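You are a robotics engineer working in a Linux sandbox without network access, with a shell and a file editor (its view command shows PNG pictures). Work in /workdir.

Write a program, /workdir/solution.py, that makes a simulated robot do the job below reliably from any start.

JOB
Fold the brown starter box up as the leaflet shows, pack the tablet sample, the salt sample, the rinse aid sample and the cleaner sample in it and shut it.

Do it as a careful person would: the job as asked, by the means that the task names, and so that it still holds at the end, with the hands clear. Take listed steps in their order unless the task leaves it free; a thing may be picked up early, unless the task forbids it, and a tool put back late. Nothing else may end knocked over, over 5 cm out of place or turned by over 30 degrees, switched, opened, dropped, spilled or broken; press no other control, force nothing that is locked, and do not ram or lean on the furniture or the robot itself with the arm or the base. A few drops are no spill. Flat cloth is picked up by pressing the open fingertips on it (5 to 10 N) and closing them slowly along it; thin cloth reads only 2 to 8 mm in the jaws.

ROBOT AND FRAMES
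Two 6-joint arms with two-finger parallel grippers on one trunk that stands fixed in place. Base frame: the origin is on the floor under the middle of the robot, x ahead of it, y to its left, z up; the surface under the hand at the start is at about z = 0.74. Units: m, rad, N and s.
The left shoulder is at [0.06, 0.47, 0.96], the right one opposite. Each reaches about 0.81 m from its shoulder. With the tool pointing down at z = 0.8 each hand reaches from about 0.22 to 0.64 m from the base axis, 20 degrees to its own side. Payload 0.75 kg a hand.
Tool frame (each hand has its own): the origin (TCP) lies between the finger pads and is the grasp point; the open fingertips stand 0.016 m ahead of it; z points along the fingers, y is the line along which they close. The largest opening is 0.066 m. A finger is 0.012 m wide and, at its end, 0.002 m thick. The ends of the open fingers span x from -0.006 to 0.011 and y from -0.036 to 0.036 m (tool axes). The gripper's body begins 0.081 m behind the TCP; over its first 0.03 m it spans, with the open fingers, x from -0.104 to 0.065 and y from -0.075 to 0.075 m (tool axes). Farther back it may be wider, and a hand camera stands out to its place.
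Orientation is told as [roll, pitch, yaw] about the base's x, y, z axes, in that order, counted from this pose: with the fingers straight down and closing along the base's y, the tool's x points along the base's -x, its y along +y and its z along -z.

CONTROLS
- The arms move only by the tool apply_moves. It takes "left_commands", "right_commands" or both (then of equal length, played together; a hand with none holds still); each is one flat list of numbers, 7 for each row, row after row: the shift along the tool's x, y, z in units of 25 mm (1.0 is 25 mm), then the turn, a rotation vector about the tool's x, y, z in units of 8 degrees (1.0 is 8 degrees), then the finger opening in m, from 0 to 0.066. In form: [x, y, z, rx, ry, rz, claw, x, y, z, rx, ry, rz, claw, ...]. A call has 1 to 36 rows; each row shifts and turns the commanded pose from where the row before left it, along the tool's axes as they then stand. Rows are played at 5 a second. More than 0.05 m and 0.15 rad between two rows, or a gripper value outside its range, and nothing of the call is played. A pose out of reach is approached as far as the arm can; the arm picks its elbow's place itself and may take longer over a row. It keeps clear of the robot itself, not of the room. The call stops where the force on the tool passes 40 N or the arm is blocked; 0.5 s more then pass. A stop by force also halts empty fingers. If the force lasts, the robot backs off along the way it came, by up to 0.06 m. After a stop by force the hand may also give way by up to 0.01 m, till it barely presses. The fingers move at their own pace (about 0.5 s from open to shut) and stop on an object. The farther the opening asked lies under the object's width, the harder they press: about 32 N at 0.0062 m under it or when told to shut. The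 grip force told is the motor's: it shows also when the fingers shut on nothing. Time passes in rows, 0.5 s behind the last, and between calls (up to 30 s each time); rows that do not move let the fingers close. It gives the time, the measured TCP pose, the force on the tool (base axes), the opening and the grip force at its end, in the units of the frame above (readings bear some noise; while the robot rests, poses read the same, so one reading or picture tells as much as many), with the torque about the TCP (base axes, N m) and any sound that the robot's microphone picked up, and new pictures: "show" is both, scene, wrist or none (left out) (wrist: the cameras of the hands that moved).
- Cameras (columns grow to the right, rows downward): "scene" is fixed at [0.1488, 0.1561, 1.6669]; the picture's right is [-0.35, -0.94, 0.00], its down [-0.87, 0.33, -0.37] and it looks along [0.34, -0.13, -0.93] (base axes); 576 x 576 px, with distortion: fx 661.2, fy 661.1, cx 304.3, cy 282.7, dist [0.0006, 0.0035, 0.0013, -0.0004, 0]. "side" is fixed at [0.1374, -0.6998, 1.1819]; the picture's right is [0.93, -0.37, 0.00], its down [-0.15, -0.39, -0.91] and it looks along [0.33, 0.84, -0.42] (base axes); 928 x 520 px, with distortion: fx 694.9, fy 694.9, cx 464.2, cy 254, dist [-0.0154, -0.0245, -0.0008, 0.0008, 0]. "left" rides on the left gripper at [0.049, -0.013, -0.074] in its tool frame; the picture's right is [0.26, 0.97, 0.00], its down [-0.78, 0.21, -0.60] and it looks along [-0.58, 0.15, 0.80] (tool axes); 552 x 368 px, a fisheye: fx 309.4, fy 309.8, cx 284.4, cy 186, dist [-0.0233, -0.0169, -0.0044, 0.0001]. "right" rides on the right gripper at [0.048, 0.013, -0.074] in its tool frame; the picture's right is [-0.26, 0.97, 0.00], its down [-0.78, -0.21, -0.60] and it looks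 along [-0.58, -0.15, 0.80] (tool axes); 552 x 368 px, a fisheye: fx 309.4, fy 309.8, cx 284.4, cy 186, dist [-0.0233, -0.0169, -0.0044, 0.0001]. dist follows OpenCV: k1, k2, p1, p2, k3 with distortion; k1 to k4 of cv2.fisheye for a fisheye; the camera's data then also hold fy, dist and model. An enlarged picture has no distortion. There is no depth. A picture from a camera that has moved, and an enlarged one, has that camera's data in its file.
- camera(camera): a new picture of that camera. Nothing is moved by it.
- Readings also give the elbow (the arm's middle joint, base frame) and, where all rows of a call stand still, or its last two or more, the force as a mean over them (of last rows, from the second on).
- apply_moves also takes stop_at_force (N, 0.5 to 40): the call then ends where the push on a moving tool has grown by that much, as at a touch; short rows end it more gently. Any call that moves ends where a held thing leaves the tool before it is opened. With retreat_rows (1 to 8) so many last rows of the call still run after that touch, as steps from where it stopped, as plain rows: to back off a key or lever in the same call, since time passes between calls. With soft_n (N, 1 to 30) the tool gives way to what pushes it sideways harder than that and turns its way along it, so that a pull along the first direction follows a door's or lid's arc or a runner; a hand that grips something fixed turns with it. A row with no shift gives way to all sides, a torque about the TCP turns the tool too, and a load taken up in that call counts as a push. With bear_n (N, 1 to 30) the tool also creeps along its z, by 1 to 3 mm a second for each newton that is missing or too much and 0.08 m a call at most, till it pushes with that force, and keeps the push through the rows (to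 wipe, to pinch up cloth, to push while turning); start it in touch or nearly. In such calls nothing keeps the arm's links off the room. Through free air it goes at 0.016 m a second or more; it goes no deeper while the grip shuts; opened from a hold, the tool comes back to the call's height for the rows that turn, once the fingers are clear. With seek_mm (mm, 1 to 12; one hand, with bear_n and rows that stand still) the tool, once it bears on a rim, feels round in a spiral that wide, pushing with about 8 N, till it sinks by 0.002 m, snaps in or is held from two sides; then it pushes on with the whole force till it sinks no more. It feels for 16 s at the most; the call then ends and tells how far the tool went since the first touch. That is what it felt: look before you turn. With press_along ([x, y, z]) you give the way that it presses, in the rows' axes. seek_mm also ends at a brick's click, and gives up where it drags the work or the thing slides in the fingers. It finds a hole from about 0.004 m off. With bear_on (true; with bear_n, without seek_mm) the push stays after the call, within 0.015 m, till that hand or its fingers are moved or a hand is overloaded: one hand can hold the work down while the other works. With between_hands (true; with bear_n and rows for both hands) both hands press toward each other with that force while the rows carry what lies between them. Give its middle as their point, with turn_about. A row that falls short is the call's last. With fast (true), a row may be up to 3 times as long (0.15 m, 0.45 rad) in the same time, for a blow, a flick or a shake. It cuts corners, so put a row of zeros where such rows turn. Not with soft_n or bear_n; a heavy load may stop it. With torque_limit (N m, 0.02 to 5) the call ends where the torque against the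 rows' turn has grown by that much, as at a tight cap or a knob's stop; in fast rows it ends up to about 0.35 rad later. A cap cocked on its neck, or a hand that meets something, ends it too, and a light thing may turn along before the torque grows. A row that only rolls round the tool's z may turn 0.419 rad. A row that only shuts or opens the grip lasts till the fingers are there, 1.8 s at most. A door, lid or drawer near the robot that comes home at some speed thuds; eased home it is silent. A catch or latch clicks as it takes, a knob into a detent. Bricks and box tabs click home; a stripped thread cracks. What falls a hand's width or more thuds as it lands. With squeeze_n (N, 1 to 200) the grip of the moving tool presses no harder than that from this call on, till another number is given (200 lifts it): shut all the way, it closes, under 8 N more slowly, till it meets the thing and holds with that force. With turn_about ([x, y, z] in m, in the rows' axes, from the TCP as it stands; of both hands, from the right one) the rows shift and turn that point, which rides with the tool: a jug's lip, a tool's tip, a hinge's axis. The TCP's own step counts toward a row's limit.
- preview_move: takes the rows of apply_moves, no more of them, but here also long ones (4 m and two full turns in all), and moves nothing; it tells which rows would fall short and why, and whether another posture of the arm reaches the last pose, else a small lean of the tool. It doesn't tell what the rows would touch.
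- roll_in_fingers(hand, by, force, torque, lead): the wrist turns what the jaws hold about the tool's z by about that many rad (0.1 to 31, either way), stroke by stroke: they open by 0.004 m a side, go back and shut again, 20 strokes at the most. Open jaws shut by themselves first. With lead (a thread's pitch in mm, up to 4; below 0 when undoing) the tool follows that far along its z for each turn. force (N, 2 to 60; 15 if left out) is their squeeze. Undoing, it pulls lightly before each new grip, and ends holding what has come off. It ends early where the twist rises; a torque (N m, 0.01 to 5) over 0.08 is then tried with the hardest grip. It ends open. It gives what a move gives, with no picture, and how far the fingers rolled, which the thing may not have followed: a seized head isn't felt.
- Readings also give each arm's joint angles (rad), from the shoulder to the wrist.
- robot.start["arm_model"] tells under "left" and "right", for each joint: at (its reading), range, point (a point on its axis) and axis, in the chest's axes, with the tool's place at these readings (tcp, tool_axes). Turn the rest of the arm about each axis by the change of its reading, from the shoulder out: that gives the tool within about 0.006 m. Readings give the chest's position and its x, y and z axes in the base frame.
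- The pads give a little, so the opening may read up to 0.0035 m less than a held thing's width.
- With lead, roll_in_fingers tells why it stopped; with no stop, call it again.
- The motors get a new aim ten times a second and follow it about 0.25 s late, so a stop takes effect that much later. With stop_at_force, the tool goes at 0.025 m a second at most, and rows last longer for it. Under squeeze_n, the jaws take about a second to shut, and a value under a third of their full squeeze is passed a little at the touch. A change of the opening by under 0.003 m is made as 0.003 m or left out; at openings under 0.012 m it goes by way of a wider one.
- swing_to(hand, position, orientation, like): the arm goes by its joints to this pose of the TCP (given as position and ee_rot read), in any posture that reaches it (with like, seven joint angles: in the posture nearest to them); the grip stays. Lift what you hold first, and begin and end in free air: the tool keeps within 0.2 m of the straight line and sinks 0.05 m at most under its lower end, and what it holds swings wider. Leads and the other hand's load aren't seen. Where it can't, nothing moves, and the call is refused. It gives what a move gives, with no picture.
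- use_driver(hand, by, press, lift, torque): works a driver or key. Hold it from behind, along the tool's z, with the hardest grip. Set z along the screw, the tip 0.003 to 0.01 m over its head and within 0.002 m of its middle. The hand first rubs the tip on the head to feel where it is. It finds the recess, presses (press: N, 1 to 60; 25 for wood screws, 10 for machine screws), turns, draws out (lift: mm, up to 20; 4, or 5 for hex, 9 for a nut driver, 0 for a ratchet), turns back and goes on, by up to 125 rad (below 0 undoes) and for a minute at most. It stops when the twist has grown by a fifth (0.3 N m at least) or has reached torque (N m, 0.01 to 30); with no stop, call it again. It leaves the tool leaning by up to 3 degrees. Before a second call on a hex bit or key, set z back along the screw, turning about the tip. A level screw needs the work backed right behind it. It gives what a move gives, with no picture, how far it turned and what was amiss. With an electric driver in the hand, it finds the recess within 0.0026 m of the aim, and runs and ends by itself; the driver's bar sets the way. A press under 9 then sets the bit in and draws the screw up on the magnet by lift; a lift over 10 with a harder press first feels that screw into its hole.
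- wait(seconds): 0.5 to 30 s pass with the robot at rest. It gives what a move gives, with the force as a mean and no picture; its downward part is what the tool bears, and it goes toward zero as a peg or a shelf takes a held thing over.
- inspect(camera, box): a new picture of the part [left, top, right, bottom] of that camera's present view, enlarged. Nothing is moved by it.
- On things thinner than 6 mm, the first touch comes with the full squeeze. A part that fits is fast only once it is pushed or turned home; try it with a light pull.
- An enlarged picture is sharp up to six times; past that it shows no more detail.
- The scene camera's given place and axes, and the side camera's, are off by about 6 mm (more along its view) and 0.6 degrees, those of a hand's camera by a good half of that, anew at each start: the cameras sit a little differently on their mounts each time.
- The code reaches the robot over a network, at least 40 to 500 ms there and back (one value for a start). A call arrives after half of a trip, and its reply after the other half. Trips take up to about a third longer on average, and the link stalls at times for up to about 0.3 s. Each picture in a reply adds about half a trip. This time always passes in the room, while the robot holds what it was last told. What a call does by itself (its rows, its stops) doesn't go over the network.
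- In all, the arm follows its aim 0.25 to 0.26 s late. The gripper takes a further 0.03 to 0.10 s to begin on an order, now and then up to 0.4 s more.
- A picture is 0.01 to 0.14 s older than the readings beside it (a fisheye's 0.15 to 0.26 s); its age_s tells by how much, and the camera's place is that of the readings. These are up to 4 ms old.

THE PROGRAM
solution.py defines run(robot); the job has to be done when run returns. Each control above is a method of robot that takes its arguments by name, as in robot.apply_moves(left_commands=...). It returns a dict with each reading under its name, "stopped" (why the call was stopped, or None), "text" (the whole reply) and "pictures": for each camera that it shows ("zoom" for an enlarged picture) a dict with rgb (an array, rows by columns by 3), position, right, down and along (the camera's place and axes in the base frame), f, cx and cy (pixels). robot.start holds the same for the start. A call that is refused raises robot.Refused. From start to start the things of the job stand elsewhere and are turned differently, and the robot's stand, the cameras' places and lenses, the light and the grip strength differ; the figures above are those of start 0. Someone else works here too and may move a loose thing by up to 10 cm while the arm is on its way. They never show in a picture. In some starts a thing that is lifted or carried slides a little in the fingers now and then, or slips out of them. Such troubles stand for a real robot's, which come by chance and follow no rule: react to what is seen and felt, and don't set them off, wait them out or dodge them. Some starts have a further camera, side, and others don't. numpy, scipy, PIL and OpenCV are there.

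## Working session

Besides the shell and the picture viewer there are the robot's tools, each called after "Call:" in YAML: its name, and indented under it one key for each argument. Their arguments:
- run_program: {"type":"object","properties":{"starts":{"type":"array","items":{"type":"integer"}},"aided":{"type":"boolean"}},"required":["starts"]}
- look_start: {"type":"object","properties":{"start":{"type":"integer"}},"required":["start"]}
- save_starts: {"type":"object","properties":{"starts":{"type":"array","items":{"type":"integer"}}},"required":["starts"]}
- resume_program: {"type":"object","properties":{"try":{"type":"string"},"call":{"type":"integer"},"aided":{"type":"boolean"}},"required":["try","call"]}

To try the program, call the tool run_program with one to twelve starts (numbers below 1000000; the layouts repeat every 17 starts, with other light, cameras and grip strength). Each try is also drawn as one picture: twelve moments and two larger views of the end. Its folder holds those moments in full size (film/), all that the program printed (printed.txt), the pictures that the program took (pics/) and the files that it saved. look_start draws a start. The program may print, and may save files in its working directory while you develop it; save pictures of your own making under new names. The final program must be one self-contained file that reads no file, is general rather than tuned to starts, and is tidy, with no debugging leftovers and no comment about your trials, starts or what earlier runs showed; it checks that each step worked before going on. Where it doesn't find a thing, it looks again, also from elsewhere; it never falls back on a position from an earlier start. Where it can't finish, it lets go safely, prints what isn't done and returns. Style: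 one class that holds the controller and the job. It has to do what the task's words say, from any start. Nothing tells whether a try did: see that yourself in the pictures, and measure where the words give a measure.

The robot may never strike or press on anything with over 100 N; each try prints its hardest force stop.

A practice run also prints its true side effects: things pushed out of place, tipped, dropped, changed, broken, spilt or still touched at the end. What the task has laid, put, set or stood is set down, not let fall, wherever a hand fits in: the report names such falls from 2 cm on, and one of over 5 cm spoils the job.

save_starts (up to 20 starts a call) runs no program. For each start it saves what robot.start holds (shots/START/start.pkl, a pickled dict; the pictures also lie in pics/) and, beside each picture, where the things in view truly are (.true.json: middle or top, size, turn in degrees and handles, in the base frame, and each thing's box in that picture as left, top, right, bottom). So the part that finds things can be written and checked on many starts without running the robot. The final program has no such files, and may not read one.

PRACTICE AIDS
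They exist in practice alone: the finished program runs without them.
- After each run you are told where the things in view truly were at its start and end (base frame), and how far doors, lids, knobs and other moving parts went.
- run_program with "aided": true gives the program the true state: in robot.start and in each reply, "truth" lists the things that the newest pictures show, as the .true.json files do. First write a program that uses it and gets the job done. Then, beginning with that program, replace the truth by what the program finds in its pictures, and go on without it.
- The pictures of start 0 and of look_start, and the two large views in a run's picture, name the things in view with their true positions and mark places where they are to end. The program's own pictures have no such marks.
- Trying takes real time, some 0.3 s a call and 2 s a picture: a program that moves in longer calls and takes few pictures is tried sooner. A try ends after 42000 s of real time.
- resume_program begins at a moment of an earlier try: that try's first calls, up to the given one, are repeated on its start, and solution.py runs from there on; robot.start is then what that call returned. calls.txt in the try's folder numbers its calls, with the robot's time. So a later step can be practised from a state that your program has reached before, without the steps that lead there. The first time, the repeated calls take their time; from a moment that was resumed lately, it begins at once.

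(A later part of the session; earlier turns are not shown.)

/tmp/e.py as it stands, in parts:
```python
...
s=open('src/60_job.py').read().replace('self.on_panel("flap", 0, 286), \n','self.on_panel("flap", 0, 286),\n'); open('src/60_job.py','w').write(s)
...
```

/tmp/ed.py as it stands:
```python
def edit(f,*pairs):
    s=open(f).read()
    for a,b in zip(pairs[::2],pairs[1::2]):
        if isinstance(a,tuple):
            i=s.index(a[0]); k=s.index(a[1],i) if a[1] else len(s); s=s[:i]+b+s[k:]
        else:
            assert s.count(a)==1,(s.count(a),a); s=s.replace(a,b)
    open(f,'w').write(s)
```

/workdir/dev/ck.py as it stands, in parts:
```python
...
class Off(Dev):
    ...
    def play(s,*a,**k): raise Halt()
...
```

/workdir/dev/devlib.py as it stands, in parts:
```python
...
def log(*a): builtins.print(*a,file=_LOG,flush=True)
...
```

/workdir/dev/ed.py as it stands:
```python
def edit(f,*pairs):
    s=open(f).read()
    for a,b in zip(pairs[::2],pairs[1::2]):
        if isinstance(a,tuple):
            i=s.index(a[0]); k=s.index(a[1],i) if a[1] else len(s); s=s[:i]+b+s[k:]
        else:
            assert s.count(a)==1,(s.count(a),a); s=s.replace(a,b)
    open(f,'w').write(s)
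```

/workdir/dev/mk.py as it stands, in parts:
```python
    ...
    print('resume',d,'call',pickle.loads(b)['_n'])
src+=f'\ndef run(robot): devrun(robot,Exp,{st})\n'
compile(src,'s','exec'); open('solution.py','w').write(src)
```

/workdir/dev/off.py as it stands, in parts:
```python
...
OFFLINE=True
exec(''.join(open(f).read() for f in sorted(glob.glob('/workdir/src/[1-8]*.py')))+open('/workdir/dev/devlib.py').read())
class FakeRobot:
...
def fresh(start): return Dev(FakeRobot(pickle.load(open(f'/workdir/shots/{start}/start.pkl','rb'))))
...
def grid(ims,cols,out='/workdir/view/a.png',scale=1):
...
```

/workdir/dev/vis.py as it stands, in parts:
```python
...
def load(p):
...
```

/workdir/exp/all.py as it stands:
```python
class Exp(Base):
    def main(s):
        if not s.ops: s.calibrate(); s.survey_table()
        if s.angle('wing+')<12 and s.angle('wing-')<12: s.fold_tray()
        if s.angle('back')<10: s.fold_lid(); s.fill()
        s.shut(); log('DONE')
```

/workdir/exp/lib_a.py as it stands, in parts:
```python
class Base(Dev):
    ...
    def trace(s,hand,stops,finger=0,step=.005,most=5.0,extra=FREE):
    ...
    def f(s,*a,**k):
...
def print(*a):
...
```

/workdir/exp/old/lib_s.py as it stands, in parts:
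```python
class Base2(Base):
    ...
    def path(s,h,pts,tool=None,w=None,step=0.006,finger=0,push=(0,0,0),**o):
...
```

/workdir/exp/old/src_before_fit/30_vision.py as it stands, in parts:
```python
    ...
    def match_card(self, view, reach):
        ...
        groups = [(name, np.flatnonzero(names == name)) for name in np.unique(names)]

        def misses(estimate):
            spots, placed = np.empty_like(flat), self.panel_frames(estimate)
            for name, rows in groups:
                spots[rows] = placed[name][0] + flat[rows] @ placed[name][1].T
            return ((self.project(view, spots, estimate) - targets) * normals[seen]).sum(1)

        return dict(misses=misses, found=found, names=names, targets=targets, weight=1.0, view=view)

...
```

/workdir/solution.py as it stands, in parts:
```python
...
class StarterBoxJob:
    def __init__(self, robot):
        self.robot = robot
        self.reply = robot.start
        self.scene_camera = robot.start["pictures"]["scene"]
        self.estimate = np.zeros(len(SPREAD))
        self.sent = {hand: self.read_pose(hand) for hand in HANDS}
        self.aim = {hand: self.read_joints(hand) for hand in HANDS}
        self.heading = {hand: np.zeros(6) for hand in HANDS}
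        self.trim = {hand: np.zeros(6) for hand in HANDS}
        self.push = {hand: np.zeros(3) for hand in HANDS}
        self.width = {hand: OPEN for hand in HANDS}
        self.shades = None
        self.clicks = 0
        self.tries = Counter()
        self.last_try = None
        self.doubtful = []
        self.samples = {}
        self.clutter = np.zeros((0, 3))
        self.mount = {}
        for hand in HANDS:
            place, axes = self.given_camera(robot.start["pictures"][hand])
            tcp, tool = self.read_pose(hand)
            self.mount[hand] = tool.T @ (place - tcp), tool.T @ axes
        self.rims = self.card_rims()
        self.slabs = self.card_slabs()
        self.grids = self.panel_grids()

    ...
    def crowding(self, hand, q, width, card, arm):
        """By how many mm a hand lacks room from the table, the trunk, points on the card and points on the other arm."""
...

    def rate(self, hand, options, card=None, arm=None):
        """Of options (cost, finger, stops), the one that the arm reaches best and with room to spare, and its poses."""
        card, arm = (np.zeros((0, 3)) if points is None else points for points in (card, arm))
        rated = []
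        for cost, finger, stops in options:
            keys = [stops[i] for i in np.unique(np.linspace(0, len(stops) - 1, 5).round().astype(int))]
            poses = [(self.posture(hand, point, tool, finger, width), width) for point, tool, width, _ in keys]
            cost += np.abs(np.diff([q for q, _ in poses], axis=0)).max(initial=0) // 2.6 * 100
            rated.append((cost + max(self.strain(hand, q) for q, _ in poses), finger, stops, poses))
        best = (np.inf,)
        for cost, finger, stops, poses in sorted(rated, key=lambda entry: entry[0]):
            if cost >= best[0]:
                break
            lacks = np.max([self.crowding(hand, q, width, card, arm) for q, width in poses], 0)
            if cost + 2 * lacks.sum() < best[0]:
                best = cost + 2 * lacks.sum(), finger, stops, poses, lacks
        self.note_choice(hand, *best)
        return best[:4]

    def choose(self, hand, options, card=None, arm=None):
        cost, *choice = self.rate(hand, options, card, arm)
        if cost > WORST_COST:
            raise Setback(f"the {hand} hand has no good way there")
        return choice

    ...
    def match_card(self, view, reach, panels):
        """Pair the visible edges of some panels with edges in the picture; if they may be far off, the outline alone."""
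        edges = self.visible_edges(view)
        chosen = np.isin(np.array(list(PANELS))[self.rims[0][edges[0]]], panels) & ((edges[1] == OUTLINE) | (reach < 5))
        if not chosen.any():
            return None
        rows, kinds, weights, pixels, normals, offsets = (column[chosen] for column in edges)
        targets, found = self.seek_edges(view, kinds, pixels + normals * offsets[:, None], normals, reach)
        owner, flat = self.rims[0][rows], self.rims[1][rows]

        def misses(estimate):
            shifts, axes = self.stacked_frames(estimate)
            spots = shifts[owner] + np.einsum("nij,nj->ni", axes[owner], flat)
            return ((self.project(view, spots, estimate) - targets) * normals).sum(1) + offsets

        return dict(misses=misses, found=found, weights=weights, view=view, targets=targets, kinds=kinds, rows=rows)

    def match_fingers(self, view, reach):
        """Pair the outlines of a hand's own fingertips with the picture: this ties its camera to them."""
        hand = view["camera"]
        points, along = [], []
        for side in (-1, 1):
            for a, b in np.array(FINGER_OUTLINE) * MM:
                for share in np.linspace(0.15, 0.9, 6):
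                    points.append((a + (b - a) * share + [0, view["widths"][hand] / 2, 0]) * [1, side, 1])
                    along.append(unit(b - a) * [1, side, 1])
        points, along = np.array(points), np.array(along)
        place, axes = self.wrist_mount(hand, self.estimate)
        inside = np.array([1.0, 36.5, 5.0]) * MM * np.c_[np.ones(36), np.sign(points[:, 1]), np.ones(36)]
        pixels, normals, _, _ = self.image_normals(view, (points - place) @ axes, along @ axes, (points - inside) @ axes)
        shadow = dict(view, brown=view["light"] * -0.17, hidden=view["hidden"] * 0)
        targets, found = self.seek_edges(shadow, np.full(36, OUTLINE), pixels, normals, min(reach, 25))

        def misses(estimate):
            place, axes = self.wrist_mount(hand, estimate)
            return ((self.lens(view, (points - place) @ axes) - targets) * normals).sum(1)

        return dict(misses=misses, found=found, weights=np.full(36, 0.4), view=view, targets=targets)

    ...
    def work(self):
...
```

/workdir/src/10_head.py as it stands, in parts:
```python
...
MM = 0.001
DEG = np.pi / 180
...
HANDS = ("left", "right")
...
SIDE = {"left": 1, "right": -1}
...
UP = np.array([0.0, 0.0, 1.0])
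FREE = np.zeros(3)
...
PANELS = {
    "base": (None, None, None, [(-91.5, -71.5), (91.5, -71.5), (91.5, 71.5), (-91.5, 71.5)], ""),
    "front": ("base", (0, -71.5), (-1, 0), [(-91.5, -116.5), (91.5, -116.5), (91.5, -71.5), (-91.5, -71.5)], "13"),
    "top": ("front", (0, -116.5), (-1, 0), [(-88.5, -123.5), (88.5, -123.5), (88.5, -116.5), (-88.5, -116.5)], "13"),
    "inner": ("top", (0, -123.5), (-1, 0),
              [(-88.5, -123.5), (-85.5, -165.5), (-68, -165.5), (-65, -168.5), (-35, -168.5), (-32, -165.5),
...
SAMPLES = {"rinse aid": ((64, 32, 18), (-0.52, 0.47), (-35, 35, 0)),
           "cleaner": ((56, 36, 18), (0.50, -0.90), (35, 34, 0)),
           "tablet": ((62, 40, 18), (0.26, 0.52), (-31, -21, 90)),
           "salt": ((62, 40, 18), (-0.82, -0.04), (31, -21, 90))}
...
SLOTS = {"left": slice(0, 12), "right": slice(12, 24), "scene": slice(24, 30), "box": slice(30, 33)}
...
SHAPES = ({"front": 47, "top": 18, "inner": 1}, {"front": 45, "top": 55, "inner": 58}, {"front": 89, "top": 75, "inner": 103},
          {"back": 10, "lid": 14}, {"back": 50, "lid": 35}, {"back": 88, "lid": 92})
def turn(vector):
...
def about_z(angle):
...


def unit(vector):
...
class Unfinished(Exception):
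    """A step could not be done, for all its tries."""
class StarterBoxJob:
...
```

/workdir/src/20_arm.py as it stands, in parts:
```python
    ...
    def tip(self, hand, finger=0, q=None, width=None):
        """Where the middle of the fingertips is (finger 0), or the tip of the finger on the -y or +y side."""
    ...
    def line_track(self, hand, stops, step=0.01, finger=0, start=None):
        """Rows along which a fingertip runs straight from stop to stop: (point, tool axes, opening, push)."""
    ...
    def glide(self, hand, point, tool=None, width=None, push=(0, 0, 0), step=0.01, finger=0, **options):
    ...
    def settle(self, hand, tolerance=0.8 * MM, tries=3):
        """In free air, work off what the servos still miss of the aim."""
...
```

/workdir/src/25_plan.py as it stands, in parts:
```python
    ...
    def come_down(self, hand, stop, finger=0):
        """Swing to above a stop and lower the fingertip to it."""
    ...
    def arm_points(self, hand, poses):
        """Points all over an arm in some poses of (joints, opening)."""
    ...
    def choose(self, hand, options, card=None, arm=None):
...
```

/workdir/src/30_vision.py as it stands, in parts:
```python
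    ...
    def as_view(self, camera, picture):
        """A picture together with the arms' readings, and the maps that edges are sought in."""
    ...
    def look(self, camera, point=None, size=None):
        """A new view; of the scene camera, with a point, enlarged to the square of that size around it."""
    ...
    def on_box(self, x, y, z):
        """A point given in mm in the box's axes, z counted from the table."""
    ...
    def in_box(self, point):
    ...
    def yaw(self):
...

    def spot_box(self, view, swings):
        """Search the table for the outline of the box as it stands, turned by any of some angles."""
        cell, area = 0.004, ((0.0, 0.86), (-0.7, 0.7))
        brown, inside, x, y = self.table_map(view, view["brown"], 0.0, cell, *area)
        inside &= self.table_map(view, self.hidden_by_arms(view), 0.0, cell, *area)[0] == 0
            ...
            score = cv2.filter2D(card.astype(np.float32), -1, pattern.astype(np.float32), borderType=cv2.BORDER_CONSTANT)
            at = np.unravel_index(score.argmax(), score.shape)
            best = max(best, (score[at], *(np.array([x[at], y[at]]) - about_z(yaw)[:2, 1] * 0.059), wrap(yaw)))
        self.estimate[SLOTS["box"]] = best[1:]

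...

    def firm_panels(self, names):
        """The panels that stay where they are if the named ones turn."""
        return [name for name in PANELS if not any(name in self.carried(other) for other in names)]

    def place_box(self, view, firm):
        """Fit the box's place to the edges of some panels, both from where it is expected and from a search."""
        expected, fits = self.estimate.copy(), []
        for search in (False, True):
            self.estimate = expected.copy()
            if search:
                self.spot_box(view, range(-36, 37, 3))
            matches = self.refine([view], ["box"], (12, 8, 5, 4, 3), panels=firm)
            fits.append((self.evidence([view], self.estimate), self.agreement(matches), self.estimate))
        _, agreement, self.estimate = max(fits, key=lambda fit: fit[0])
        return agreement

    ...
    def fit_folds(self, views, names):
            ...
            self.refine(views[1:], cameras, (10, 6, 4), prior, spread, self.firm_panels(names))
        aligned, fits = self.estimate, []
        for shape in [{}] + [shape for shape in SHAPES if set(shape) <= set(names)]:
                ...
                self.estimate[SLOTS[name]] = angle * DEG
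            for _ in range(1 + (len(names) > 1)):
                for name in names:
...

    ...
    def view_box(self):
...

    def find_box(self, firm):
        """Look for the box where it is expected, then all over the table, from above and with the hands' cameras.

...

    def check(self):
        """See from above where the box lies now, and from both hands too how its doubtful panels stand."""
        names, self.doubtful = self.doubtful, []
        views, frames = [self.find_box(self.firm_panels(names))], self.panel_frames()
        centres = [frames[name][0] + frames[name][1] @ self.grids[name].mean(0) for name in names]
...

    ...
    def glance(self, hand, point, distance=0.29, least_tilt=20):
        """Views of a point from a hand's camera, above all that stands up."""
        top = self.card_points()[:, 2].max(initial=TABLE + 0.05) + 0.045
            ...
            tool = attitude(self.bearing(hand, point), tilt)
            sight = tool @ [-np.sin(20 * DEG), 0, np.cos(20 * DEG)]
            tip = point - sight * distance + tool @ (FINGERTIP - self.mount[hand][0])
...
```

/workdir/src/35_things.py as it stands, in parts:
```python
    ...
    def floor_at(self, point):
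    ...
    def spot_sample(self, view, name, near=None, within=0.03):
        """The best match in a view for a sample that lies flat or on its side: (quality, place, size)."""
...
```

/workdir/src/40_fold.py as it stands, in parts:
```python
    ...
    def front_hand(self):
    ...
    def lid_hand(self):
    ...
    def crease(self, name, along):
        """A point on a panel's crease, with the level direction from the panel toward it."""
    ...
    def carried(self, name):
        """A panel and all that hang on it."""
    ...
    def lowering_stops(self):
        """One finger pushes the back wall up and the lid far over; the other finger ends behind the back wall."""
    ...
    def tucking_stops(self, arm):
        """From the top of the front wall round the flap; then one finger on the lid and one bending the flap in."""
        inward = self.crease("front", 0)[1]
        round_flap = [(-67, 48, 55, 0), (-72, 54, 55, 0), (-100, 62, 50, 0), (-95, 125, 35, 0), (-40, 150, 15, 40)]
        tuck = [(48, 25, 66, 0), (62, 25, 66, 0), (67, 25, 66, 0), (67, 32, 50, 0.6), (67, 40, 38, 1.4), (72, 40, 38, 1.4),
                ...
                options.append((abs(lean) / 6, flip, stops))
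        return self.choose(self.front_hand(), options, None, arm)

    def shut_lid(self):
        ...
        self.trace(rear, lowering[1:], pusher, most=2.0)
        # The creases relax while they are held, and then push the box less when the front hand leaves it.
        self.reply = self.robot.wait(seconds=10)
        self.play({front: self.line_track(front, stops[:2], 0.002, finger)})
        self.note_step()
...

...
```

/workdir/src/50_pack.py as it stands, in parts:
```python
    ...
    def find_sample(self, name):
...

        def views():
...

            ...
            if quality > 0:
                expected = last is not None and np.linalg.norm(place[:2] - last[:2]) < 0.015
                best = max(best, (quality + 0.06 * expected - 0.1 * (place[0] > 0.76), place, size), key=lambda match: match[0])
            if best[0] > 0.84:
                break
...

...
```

```bash
cd /workdir; awk '$1>=1350 && $1<=1420' runs/112_start15/calls.txt | awk '{printf "%s:%s:%s ",$1,$2,substr($4,1,5)}'; echo; awk '$1>=1350' runs/113_start15/calls.txt | awk '{printf "%s:%s:%s ",$1,$2,substr($4,1,5)}'; echo; ls runs/112_start15/pics | grep -v json | tail -32 | tr '\n' ' '; tail -3 runs/113_start15/calls.txt
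```

```text
1350:2526.2:swing 1351:2546.1:apply 1352:2548.8:swing 1353:2550.6:apply 1354:2551.6:apply 1355:2552.7:apply 1356:2553.7:apply 1357:2555.6:apply 1358:2559.6:apply 1359:2562.0:swing 1360:2563.9:apply 1361:2565.6:apply 1362:2568.2:apply 1363:2570.6:apply 1364:2573.0:apply 1365:2576.2:apply 1366:2578.7:apply 1367:2580.5:apply 1368:2582.1:apply 1369:2583.6:apply 1370:2584.8:apply 1371:2586.1:apply 1372:2587.1:apply 1373:2587.4:inspe 1374:2598.3:wait 1375:2600.2:apply 1376:2600.5:inspe 1377:2605.7:apply 1378:2606.7:apply 1379:2607.7:apply 1380:2608.7:apply 1381:2609.1:inspe 1382:2611.2:apply 1383:2612.6:apply 1384:2614.1:apply 1385:2615.6:apply 1386:2617.0:apply 1387:2618.5:apply 1388:2620.4:apply 1389:2622.7:apply 1390:2624.1:apply 1391:2625.5:apply 1392:2625.8:inspe 1393:2634.9:wait 1394:2637.4:apply 1395:2639.5:swing 1396:2642.2:apply 1397:2644.1:swing 1398:2644.5:inspe 1399:2645.2:camer 1400:2646.0:inspe 1401:2648.0:apply 1402:2649.9:swing 1403:2651.2:wait 1404:2651.6:camer 1405:2653.5:swing 1406:2654.1:inspe 1407:2656.4:swing 1408:2657.8:wait 1409:2658.1:camer 1410:2660.8:apply 1411:2662.5:swing 1412:2663.9:apply 1413:2665.9:swing 1414:2667.4:wait 1415:2667.7:camer 1416:2670.2:apply 1417:2672.2:swing 1418:2693.6:apply 1419:2696.1:swing 1420:2698.0:apply 
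1350:2526.2:swing 1351:2526.7:inspe 1352:2531.9:apply 1353:2534.7:swing 1354:2536.5:apply 1355:2537.5:apply 1356:2538.5:apply 1357:2539.6:apply 1358:2541.4:apply 1359:2541.8:inspe 1360:2546.0:apply 1361:2548.5:swing 1362:2550.4:apply 1363:2552.0:apply 1364:2554.6:apply 1365:2557.0:apply 1366:2559.5:apply 1367:2562.6:apply 1368:2565.0:apply 1369:2566.8:apply 1370:2568.4:apply 1371:2569.8:apply 1372:2570.1:inspe 1373:2571.5:apply 1374:2572.7:apply 1375:2573.8:apply 1376:2574.1:inspe 1377:2585.1:wait 1378:2585.4:inspe 1379:2586.8:apply 1380:2587.2:inspe 1381:2588.8:apply 1382:2589.1:inspe 1383:2593.1:wait 1384:2593.4:inspe 1385:2595.1:apply 1386:2595.4:inspe 1387:2597.6:apply 1388:2597.9:inspe 1389:2600.1:apply 1390:2600.5:inspe 1391:2602.7:apply 1392:2603.0:inspe 
1411_zoom.png 1415_left.png 1421_right.png 1447_zoom.png 1450_zoom.png 1455_zoom.png 1466_zoom.png 1472_zoom.png 1473_scene.png 1474_zoom.png 1478_left.png 1480_zoom.png 1483_left.png 1489_right.png 1511_zoom.png 1514_zoom.png 1519_zoom.png 1530_zoom.png 1536_zoom.png 1537_scene.png 1538_zoom.png 1542_left.png 1548_right.png 1551_zoom.png 1554_left.png 1559_right.png 1562_zoom.png 1565_left.png 1570_right.png 1573_zoom.png 1576_left.png 1581_right.png 1390 2600.5 s inspect
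1391 2602.7 s apply_moves
1392 2603.0 s inspect
```

```bash
cd /workdir; cat > dev/t_v.py <<'E'
exec(open('/workdir/dev/off.py').read())
D=pickle.load(open('/workdir/runs/112_start15/views.pkl','rb')); ims=[]
for v in D['views']:
    if v['n'] in(1373,1376,1381,1398,1400,1406) or 1430<v['n']<1470 and v['camera']=='scene':
        T=v['T']; print(v['n'],v['camera'],T['box']['centre'],{k:round(T[k]['now']) for k in('back','lid','flap','top','inner','wing+','wing-') if k in v['fresh']})
        if v['n'] in(1373,1376,1381): ims.append(cv2.resize(v['rgb'][:,:,::-1],(500,500)))
grid(ims,3)
E
OMP_NUM_THREADS=1 python3 dev/t_v.py
```

```text
1373 scene [0.392, 0.058, 0.741] {'back': 90, 'lid': 61, 'flap': 64, 'top': 89, 'inner': 90}
1376 scene [0.39, 0.063, 0.744] {'back': 90, 'lid': 62, 'flap': 64, 'top': 90, 'inner': 89}
1381 scene [0.402, 0.147, 0.741] {'back': 46, 'lid': 26, 'flap': 62, 'top': 90, 'wing+': 95, 'wing-': 103}
1398 scene [0.402, 0.147, 0.741] {'top': 90, 'inner': 90}
1400 scene [0.402, 0.147, 0.741] {'top': 90, 'inner': 90}
1406 scene [0.402, 0.147, 0.741] {'top': 90, 'inner': 90}
1437 scene [0.402, 0.147, 0.741] {'back': 90, 'lid': 60, 'flap': 62, 'top': 94, 'inner': 85}
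1440 scene [0.401, 0.153, 0.744] {'back': 90, 'lid': 61, 'flap': 62, 'top': 94, 'inner': 85}
1445 scene [0.412, 0.23, 0.741] {'back': 48, 'lid': 28, 'flap': 62, 'top': 93, 'wing+': 95, 'wing-': 103}
1456 scene [0.412, 0.23, 0.741] {'back': 46, 'lid': 30, 'top': 93, 'inner': 86, 'wing+': 95}
1462 scene [0.412, 0.23, 0.741] {'top': 93, 'inner': 86}
1463 scene [0.412, 0.23, 0.741] {'top': 93, 'inner': 86}
1464 scene [0.412, 0.23, 0.741] {'top': 93, 'inner': 86}
```

View /workdir/view/a.png

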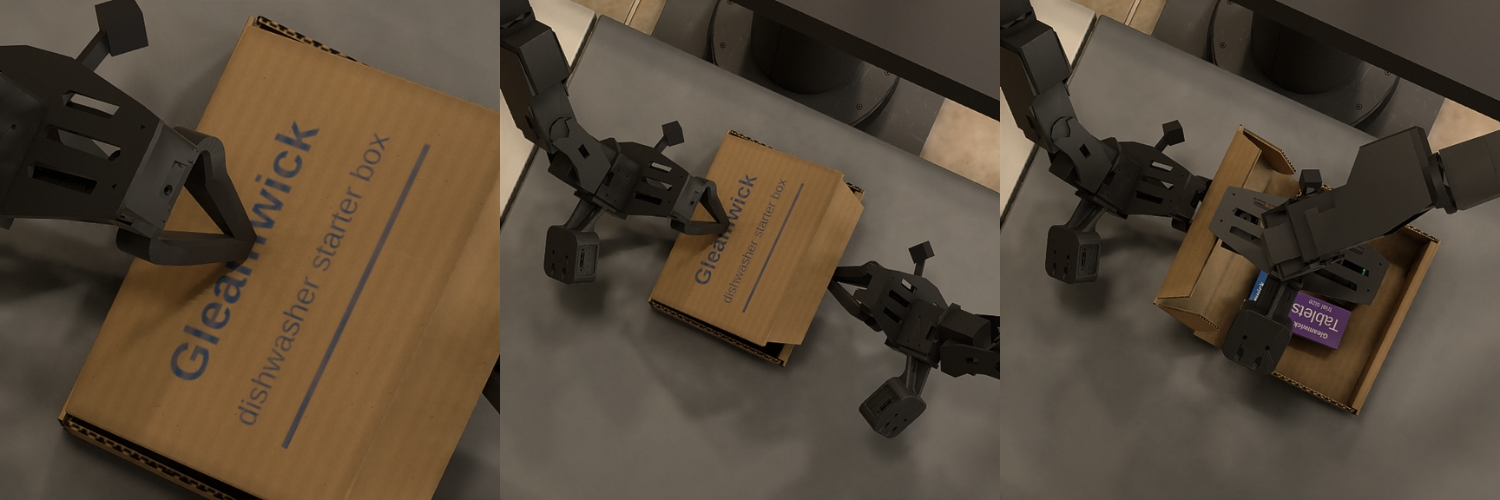

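```bash
cd /workdir; cat > exp/sl2.py <<'E'
class Exp(Base):
    def st(s,tag):
        s.look('scene',s.on_box(0,0,0),.4); f=s.robot.fresh; T=s.robot.T; c=np.array(T['box']['centre'])
        if not hasattr(s,'c0'): s.c0=c
        s.d=((c-s.c0)@about_z(s.yaw())/MM).round()
        return '%s %s %s tip%s | '%(tag,s.d.astype(int).tolist(),' '.join('%s%.0f'%(k,f[k]['now']) for k in('top','lid','flap') if k in f),s.in_box(s.tip(s.front_hand()))[1:].round().astype(int).tolist())
    def main(s):
        front, rear, inward = s.front_hand(), s.lid_hand(), s.crease("front", 0)[1]
        pusher, lowering, poses = s.lowering_stops()
        finger, stops, _ = s.tucking_stops(s.arm_points(rear, poses[-1:]))
        point, tool, _, _ = stops[0]; s.st('start'); P=lambda y,z:s.on_box(0,y,z)
        s.come_down(front, (P(-60,56), tool, 0.0, FREE)); s.settle(front)
        def land(y,F): s.play({front: s.line_track(front, [(P(y,49), tool, 0.0, FREE), (P(y,48), tool, 0.0, -UP * 2),(P(y,48), tool, 0.0, -UP * F)], 0.003)})
        land(-60,5); log(s.st('held')); s.come_down(rear, lowering[0], pusher)
        s.trace(rear, lowering[1:], pusher, most=2.0); log(s.st('lowered'))
        for k,y in enumerate((-60,-57,-54,-62,-64,-66,-68,-70,-72)):
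            o=''
            if k: s.glide(front,P(y+s.d[1],54),step=.003); s.settle(front); land(y+s.d[1],5); s.reply=s.robot.wait(seconds=10); o=s.st('on')
            s.play({front:s.line_track(front,[(P(y,49),tool,0.,FREE),(P(y,55),tool,0.,FREE)],.002)}); o+=s.st('up')
            log(y,o)
            if s.d[2]>1: break
E
python3 dev/mk.py exp/sl2.py 112_start15 35
```

```text
resume runs/112_start15 call 1350
```

Call:
resume_program:
  try: "112_start15"
  call: 1350
  aided: true

```text
start 15: the program ran to its end; ended at 2733 s after 96 calls; force stops 0; side effects: starter box back is still touched; starter box lid is still touched; picture: runs/114_start15/film.png
truly, at the start (base frame, m): brown starter box middle [0.42, 0.073, 0.741], turned 152.0 degrees; tablet sample middle [0.622, 0.22, 0.749], turned 5.0 degrees; brown starter box inside top [0.419, 0.071, 0.743], turned 152.0 degrees; salt sample middle [0.669, 0.13, 0.749], turned 85.0 degrees; rinse aid sample middle [0.623, -0.113, 0.749], turned 171.0 degrees; cleaner sample middle [0.59, -0.037, 0.749], turned 52.0 degrees; brown starter box right front ear middle [0.364, 0.211, 0.741], turned to -0.0 degrees (shut 90.0, open 0.0); brown starter box wall top middle [0.476, 0.179, 0.741], turned to 0.0 degrees (shut 90.0, open 0.0); brown starter box inner wall middle [0.487, 0.202, 0.741], turned to 0.0 degrees (shut 90.0, open 0.0); brown starter box front wall middle [0.464, 0.156, 0.741], turned to -0.0 degrees (shut 90.0, open 0.0); brown starter box lid middle [0.335, -0.09, 0.741], turned to 0.0 degrees (shut 90.0, open 0.0); brown starter box right side middle [0.319, 0.126, 0.741], turned to 0.0 degrees (shut 90.0, open 0.0); brown starter box lid flap middle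 [0.296, -0.165, 0.741], turned to 0.0 degrees (shut 90.0, open 0.0); brown starter box back wall middle [0.376, -0.011, 0.741], turned to -0.0 degrees (shut 90.0, open 0.0); brass hose adapter middle [0.358, 0.412, 0.759], turned -90.0 degrees; brown starter box left lid wing middle [0.426, -0.14, 0.741], turned to 0.0 degrees (shut 90.0, open 0.0)
truly, at the end (base frame, m): brown starter box middle [0.392, 0.061, 0.741], turned 179.0 degrees; tablet sample middle [0.421, 0.084, 0.752], turned -92.0 degrees; salt sample middle [0.359, 0.086, 0.752], turned 88.0 degrees; rinse aid sample middle [0.424, 0.027, 0.752], turned 179.0 degrees; cleaner sample middle [0.354, 0.028, 0.752], turned -3.0 degrees; brown starter box wall top middle [0.394, 0.13, 0.787], turned to 85.0 degrees (shut 90.0, open 0.0); brown starter box back wall middle [0.39, -0.01, 0.764], turned to 90.5 degrees (shut 90.0, open 0.0); brown starter box front wall middle [0.394, 0.133, 0.764], turned to 89.4 degrees (shut 90.0, open 0.0); brown starter box lid flap middle [0.394, 0.124, 0.84], turned to 54.3 degrees (shut 90.0, open 0.0); brown starter box inner wall middle [0.394, 0.126, 0.765], turned to 94.0 degrees (shut 90.0, open 0.0); brown starter box lid middle [0.392, 0.049, 0.818], turned to 61.6 degrees (shut 90.0, open 0.0); brown starter box left back ear middle [0.456, -0.009, 0.764], turned to 90.0 degrees (shut 90.0, open 0.0); brown starter box right back ear middle [0.324, -0.005, 0.764], turned to 90.0 degrees (shut 90.0, open 0.0); brown starter box left lid wing middle [0.475, 0.057, 0.804], turned to 103.0 degrees (shut 90.0, open 0.0); brown starter box right lid wing middle [0.306, 0.061, 0.804], turned to 94.8 degrees (shut 90.0, open 0.0); brown starter box left side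 middle [0.483, 0.059, 0.764], turned to 89.9 degrees (shut 90.0, open 0.0)
truly, parts that move: brown starter box right front ear turns from 90 (shut) to 0 (open) degrees: -0 at the start, -0 to -0 on the way, -0 at the end; brown starter box wall top turns from 90 (shut) to 0 (open) degrees: 0 at the start, 0 to 85 on the way, 85 at the end; brown starter box inner wall turns from 90 (shut) to 0 (open) degrees: 0 at the start, 0 to 98.8 on the way, 94 at the end; brown starter box front wall turns from 90 (shut) to 0 (open) degrees: -0 at the start, -0 to 90.3 on the way, 89.4 at the end; brown starter box lid turns from 90 (shut) to 0 (open) degrees: 0 at the start, -0.3 to 61.6 on the way, 61.6 at the end; brown starter box right side turns from 90 (shut) to 0 (open) degrees: 0 at the start, 0 to 88.8 on the way, 88.8 at the end; brown starter box lid flap turns from 90 (shut) to 0 (open) degrees: 0 at the start, 0 to 63.5 on the way, 54.3 at the end; brown starter box back wall turns from 90 (shut) to 0 (open) degrees: -0 at the start, -0 to 90.6 on the way, 90.5 at the end
```

```bash
cd /workdir; cut -c1-220 runs/114_start15/log.txt
```

```text
held [0, 0, 0] top82 lid-0 tip[-60, 48] | 
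lowered [0, 0, 0] top83 lid60 flap64 tip[-59, 48] | 
-60 up [0, -1, 0] top83 lid59 flap64 tip[-59, 55] | 
-57 on [0, -2, 0] top84 lid60 flap64 tip[-58, 47] | up [-1, -2, 0] top84 lid60 flap60 tip[-57, 55] | 
-54 on [-1, -3, 0] top84 lid60 flap62 tip[-56, 46] | up [-1, -3, 0] top84 lid60 flap55 tip[-56, 53] | 
-62 on [-1, -3, 0] top85 lid60 flap54 tip[-65, 48] | up [-1, -3, 0] top85 lid60 flap54 tip[-62, 55] | 
-64 on [-1, -3, 0] top85 lid61 flap54 tip[-68, 49] | up [-1, -3, 0] top85 lid61 flap54 tip[-65, 55] | 
-66 on [-1, -3, 0] top85 lid61 flap54 tip[-70, 48] | up [-1, -3, 0] top85 lid61 flap54 tip[-68, 56] | 
-68 on [-1, -3, 0] top85 lid61 flap54 tip[-70, 48] | up [-1, -3, 0] top85 lid61 flap54 tip[-68, 55] | 
-70 on [-1, -3, 0] top85 lid61 flap54 tip[-75, 46] | up [-1, -3, 0] top85 lid62 flap54 tip[-70, 55] | 
-72 on [-1, -3, 0] top85 lid62 flap54 tip[-80, 38] | up [-1, -3, 0] top85 lid62 flap54 tip[-73, 54] | 
```

```bash
cd /workdir; cat > dev/t_v.py <<'E'
exec(open('/workdir/dev/off.py').read())
j=fresh(0)
for run in['112_start15','110_start14','110_start1','110_start2','110_start3','110_start6','110_start8','110_start11','110_start13']:
  D=pickle.load(open(f'/workdir/runs/{run}/views.pkl','rb')); o=[]
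  for v in D['views']:
    T=v['T']
    if v['camera']=='scene' and 'lid' in v['fresh'] and 55<T['lid']['now']<66 and v['widths']['left']<.02:
        j.estimate=v['est']; p=j.in_box(j.tip('left',0,v['joints']['left']+j.estimate[:6],0))
        o.append('w%.1f tip%s top%.0f z%d'%(v['widths']['left']*1e3,p[1:].round(1),T['top']['now'],T['box']['centre'][2]*1e3))
  print(run,' | '.join(o))
E
OMP_NUM_THREADS=1 python3 dev/t_v.py
```

```text
112_start15 w0.0 tip[-66.3  47.7] top89 z741 | w0.1 tip[-69.8  52. ] top90 z744 | w0.0 tip[-66.7  47. ] top94 z741 | w0.1 tip[-70.4  53.2] top94 z744
110_start14 w0.0 tip[-65.9  48.2] top83 z741 | w0.4 tip[-70.3  52.4] top83 z743 | w0.0 tip[-65.5  48.9] top86 z741 | w0.0 tip[-71.3  54.3] top86 z741
110_start1 w0.0 tip[-66.9  48.1] top80 z741 | w0.6 tip[-71.3  53.5] top80 z741
110_start2 w0.0 tip[-66.1  49. ] top80 z741 | w0.0 tip[-71.5  54.3] top80 z741
110_start3 w0.0 tip[-66.6  48.3] top79 z741 | w0.0 tip[-70.8  54.5] top79 z741
110_start6 w0.0 tip[-67.3  48. ] top81 z741 | w0.0 tip[-71.8  55.1] top81 z741
110_start8 w0.0 tip[-65.7  48.6] top80 z741 | w0.0 tip[-70.9  53.8] top80 z741
110_start11 w0.0 tip[-65.  49.] top79 z741 | w0.0 tip[-70.2  55. ] top79 z741
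110_start13 w0.0 tip[-69.6  46.7] top80 z741 | w0.0 tip[-71.9  54.1] top80 z741
```

```bash
cd /workdir; cat > dev/t_v.py <<'E'
exec(open('/workdir/dev/off.py').read())
D=pickle.load(open('/workdir/runs/112_start15/views.pkl','rb')); j=fresh(0); j.mount=D['mount']; j.scene_camera=D['scene_camera']; ims=[]
for v0 in D['views']:
    if 1070<v0['n']<1100 or 1143<v0['n']<1165 or 1200<v0['n']<1212:
        j.estimate=v0['est']; v=StarterBoxJob.as_view(j,v0['camera'],v0); v.update(v0)
        r={n:j.spot_sample(v,n,j.on_box(*SAMPLES[n][2][:2],0)) for n in SAMPLES}
        print(v0['n'],v0['camera'],v0['rgb'].shape[:2],{n[:3]:round(x[0],2) for n,x in r.items()})
        if len(ims)<3: ims.append(cv2.resize(v0['rgb'][:,:,::-1],None,fx=400/v0['rgb'].shape[0],fy=400/v0['rgb'].shape[0]))
grid(ims,3)
E
OMP_NUM_THREADS=1 python3 dev/t_v.py
```

```text
1074 scene (576, 576) {'rin': 0.0, 'cle': np.float64(0.81), 'tab': np.float64(0.68), 'sal': 0.0}
1078 left (368, 552) {'rin': np.float64(0.71), 'cle': np.float64(0.76), 'tab': np.float64(0.77), 'sal': 0.0}
1081 scene (576, 576) {'rin': 0.0, 'cle': np.float64(0.41), 'tab': np.float64(0.58), 'sal': 0.0}
1084 left (368, 552) {'rin': np.float64(0.67), 'cle': 0.0, 'tab': 0.0, 'sal': 0.0}
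1089 left (368, 552) {'rin': 0.0, 'cle': np.float64(0.44), 'tab': np.float64(0.34), 'sal': 0.0}
1095 right (368, 552) {'rin': np.float64(0.32), 'cle': 0.0, 'tab': 0.0, 'sal': 0.0}
1146 left (368, 552) {'rin': np.float64(0.76), 'cle': np.float64(0.76), 'tab': np.float64(0.72), 'sal': np.float64(0.68)}
1149 scene (576, 576) {'rin': 0.0, 'cle': np.float64(0.37), 'tab': np.float64(0.59), 'sal': 0.0}
1152 left (368, 552) {'rin': np.float64(0.67), 'cle': 0.0, 'tab': 0.0, 'sal': 0.0}
1157 left (368, 552) {'rin': 0.0, 'cle': np.float64(0.42), 'tab': np.float64(0.32), 'sal': 0.0}
1162 right (368, 552) {'rin': np.float64(0.33), 'cle': 0.0, 'tab': 0.0, 'sal': 0.0}
1201 scene (576, 576) {'rin': 0.0, 'cle': np.float64(0.79), 'tab': np.float64(0.69), 'sal': np.float64(0.54)}
1204 left (368, 552) {'rin': np.float64(0.82), 'cle': np.float64(0.94), 'tab': np.float64(0.92), 'sal': np.float64(0.69)}
1207 scene (576, 576) {'rin': 0.0, 'cle': np.float64(0.73), 'tab': np.float64(0.69), 'sal': np.float64(0.54)}
1210 left (368, 552) {'rin': np.float64(0.78), 'cle': np.float64(0.94), 'tab': np.float64(0.87), 'sal': np.float64(0.84)}
```

View /workdir/view/a.png

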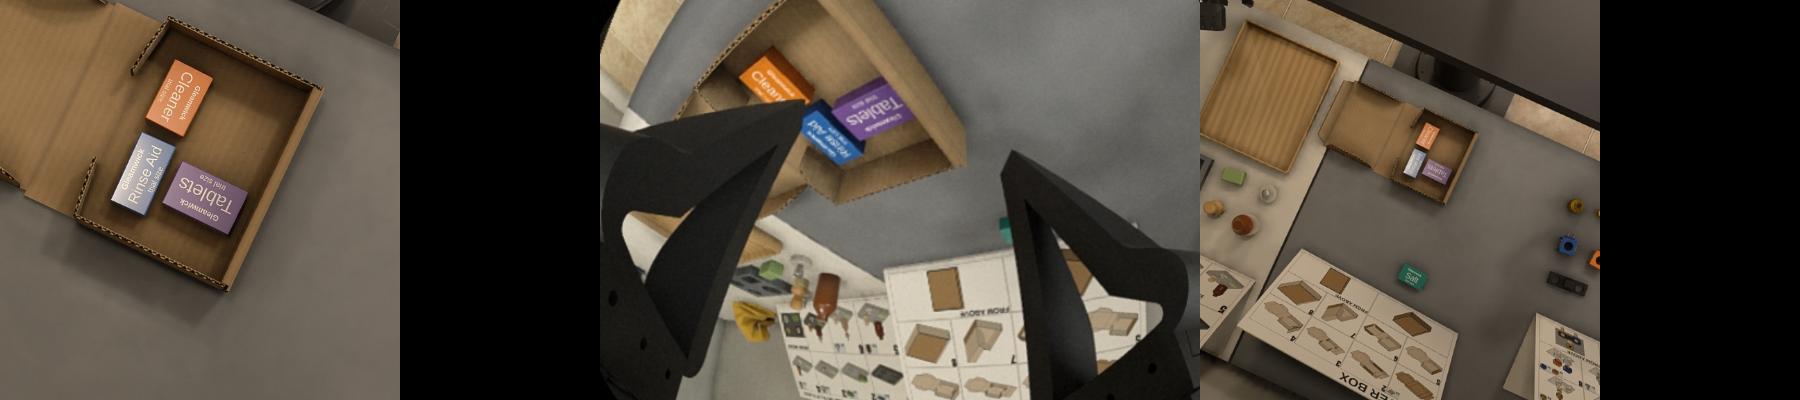

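```bash
cd /workdir; python3 - <<'E'
import sys; sys.path.insert(0,'dev')
from ed import edit
edit('src/30_vision.py',
'sight = tool @ [-np.sin(20 * DEG), 0, np.cos(20 * DEG)]','sight = tool @ unit([-0.34, 0.11 * SIDE[hand], 1])',
'''        """Views of a point from a hand's camera, above all that stands up."""''','''        """Views of a point from a hand's camera, between its fingers and from above all that stands up."""''',
('        aligned, fits = self.estimate, []','            for _ in range(1 + (len(names) > 1)):'),
'''        fits = []
        for self.estimate in self.shapes(names):
''',
('    def firm_panels(self','    def place_box'),'''    def firm_panels(self, names):
        """The panels that stay where they are if the named ones turn."""
        return [name for name in PANELS if not any(name in self.carried(other) for other in names)]

    def shapes(self, names):
        """The estimate as it is, and with the named panels in each other shape that they may have taken."""
        estimates = [self.estimate.copy()]
        for shape in SHAPES:
            if set(shape) <= set(names):
                estimates.append(self.estimate.copy())
                for name, angle in shape.items():
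                    estimates[-1][SLOTS[name]] = angle * DEG
        return estimates

''',
('    def find_box(self, firm):','    def check'),'''    def find_box(self, names):
        """Look for the box where it is expected, then all over the table, from above and with the hands' cameras.

        The named panels may stand otherwise than expected. Returns a close view from above."""
        expected, shapes, firm = self.estimate.copy(), self.shapes(names), self.firm_panels(names)
        best = (0.5, None, None)
        for camera in (None, "scene", *HANDS):
            self.estimate = expected.copy()
            wide = [self.look(camera)] if camera == "scene" else self.glance(camera, self.on_box(0, 0, 0), 0.36) if camera else []
            for shape in shapes:
                self.estimate = shape.copy()
                for view in wide:
                    self.spot_box(view, range(-90, 91, 3), 0.2 if camera == "scene" else 1.0)
                for _ in range(2):
                    before, view = self.on_box(0, 0, 0), self.view_box()
                    agreement = self.place_box(view, firm)
                    if np.linalg.norm(self.on_box(0, 0, 0) - before) < 0.03:
                        break
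                best = max(best, (agreement, view, self.estimate.copy()), key=lambda fit: fit[0])
                if best[0] > 0.64:
                    break
            if best[0] > 0.58:
                break
        if best[1] is None:
            self.estimate = expected
            raise Unfinished("finding the box again")
        _, view, self.estimate = best
        return view

''',
'self.find_box(self.firm_panels(names))','self.find_box(names)',
'''    def spot_box(self, view, swings):
        """Search the table for the outline of the box as it stands, turned by any of some angles."""''',
'''    def spot_box(self, view, swings, within=1.0):
        """Search the table for the outline of the box as it stands, turned by any of some angles and moved by so much."""''',
'''            at = np.unravel_index(score.argmax(), score.shape)
''','''            score[np.hypot(x - centre[0], y - centre[1]) > within] = -np.inf
            at = np.unravel_index(score.argmax(), score.shape)
''','self.spot_box(view, range(-36, 37, 3))','self.spot_box(view, range(-36, 37, 3), 0.15)')
edit('src/50_pack.py',
'''                expected = last is not None and np.linalg.norm(place[:2] - last[:2]) < 0.015
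                best = max(best, (quality + 0.06 * expected - 0.1 * (place[0] > 0.76), place, size), key=lambda match: match[0])
''','''                quality += 0.06 * (last is not None and np.linalg.norm(place[:2] - last[:2]) < 0.015)
                quality += 0.12 * (self.floor_at(place) > 0) - 0.1 * (place[0] > 0.76)
                best = max(best, (quality, place, size), key=lambda match: match[0])
''')
edit('src/40_fold.py',
'''        """From the top of the front wall round the flap; then one finger on the lid and one bending the flap in."""''',
'''        """From the top of the front wall round the flap; then one finger on the lid and one bending the flap in.

        It is the finger's back that rests on the narrow wall: its tip could dig in."""''',
'[(-67, 48, 55, 0), (-72, 54, 55, 0),','[(-60, 48, 55, 0), (-65, 53, 55, 0),',
'return self.choose(self.front_hand(), options, None, arm)','return self.choose(self.front_hand(), options, self.clutter, arm)',
'''        # The creases relax while they are held, and then push the box less when the front hand leaves it.
        self.reply = self.robot.wait(seconds=10)
''','')
E
cat > dev/t_fb.py <<'E'
exec(open('/workdir/dev/off.py').read())
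import time
rows=[]
for run in sys.argv[1:]:
  D=pickle.load(open(f'/workdir/runs/{run}/views.pkl','rb')); j=fresh(0); j.mount=D['mount']; j.scene_camera=D['scene_camera']
  v=D['views'][0]; j.shades=pickle.load(open(sorted(glob.glob(f'/workdir/runs/{run}/ck_*'))[0],'rb'))['shades']
  for k,c in enumerate(D['checks']):
    if not c['op'].startswith(('shut','raise_b','roll')): continue
    v0=D['views'][c['views'][0]]
    if run=='112_start15' and c['op'].startswith('shut'): v0=[v for v in D['views'] if v['n'] in(1398,1462) and v['n']<v0['n']+1][-1]
    v=StarterBoxJob.as_view(j,'scene',v0); v.update(v0); j.estimate=c['before'].copy(); o=[]; T=v0['T']['box']
    for sh in j.shapes(c['names']):
        j.estimate=sh.copy(); a=j.place_box(v,j.firm_panels(c['names'])); o.append('%.2f %s'%(a,((j.estimate[30:32]-T['centre'][:2])*1e3).round().astype(int).tolist()))
    print(run,c['op'],' | '.join(o))
E
OMP_NUM_THREADS=1 python3 dev/t_fb.py 112_start15 110_start14 110_start1 110_start11
```

```text
112_start15 raise_back 0.68 [0, 0] | 0.66 [0, 0] | 0.69 [0, 0] | 0.56 [0, 0]
112_start15 shut_lid 0.26 [-6, -75] | 0.84 [0, 0] | 0.46 [0, -12] | 0.26 [-6, -75]
112_start15 shut_lid 0.27 [-5, -61] | 0.80 [0, -1] | 0.82 [0, -1] | 0.27 [-5, -61]
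110_start14 roll_front 0.92 [-4, -1]
110_start14 raise_back 0.70 [-3, -1] | 0.70 [-3, -1] | 0.71 [-3, -1] | 0.61 [-3, -1]
110_start14 shut_lid 0.81 [-3, -2] | 0.75 [-3, -2] | 0.87 [-3, -2] | 0.81 [-3, -2]
110_start14 shut_lid 0.68 [-3, -3] | 0.57 [-3, -3] | 0.63 [-3, -3] | 0.68 [-3, -3]
110_start1 roll_front 0.94 [7, 0] | 0.93 [7, 0] | 0.93 [7, 0] | 0.93 [7, 0]
110_start1 roll_front 0.92 [6, 1]
110_start1 raise_back 0.70 [6, 0] | 0.70 [6, 0] | 0.71 [6, 0] | 0.63 [6, 0]
110_start1 shut_lid 0.70 [7, 1] | 0.58 [7, 1] | 0.64 [7, 1] | 0.70 [7, 1]
110_start11 roll_front 0.93 [-8, 0]
110_start11 raise_back 0.68 [-8, 0] | 0.68 [-8, 0] | 0.69 [-8, 0] | 0.59 [-7, 0]
110_start11 raise_back 0.84 [-8, 0] | 0.84 [-8, 0] | 0.85 [-8, 0] | 0.75 [-8, 0]
110_start11 shut_lid 0.68 [-8, -1] | 0.57 [-8, -1] | 0.61 [-8, -1] | 0.68 [-8, -1]
```

```bash
cd /workdir; cat > dev/final.py <<'E'
"""Builds the clean solution.py"""
import glob,re,ast
src=''.join(open(f).read() for f in sorted(glob.glob('/workdir/src/[1-8]*.py')))
src=re.sub(r'\n    def note_\w+\([^)]*\):\n        pass\n','',src)
src=re.sub(r' *self\.note_\w+\(.*\)\n','',src)
src=src.replace(', targets=targets, kinds=kinds, rows=rows)',')').replace(', view=view, targets=targets)',', view=view)')
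src=src.replace('''            lacks = np.max([self.crowding(hand, q, width, card, arm) for q, width in poses], 0)
            if cost + 2 * lacks.sum() < best[0]:
                best = cost + 2 * lacks.sum(), finger, stops, poses, lacks
        return best[:4]''','''            cost += 2 * np.max([self.crowding(hand, q, width, card, arm) for q, width in poses], 0).sum()
            if cost < best[0]:
                best = cost, finger, stops, poses
        return best''')
src=src.rstrip('\n')+'\n\n\ndef run(robot):\n    StarterBoxJob(robot).work()\n'
tree=ast.parse(src)
assert 'note_' not in src and 'lacks\n' not in src.split('def rate')[1].split('def choose')[0]
names=[n.name for n in ast.walk(tree) if isinstance(n,(ast.FunctionDef,ast.ClassDef))]+re.findall(r'^([A-Z_]+)(?:,| =)',src,re.M)+re.findall(r'self\.(\w+) =',src)+re.findall(r'import (\w+)',src)
print('unused:',sorted({n for n in names if len(re.findall(r'\b'+n+r'\b',src))<2 and n!='run' and n!='__init__'}))
for f in ast.walk(tree):
    if isinstance(f,ast.FunctionDef):
        st={n.id for n in ast.walk(f) if isinstance(n,ast.Name) and isinstance(n.ctx,ast.Store)}|{a.arg for a in f.args.args}
        ld={n.id for n in ast.walk(f) if isinstance(n,ast.Name) and isinstance(n.ctx,ast.Load)}
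        if st-ld-{'_','self'}: print('  unused in',f.name,st-ld-{'_','self'})
print(len(src.splitlines()),'lines; longest',max(map(len,src.splitlines())),'; over 130:',sum(len(l)>130 for l in src.splitlines()))
open('/workdir/solution.py','w').write(src); open('/workdir/exp/final_build.py','w').write(src)
E
python3 dev/final.py; python3 dev/mk.py exp/all.py
```

```text
unused: ['numpy']
1975 lines; longest 144 ; over 130: 6
```

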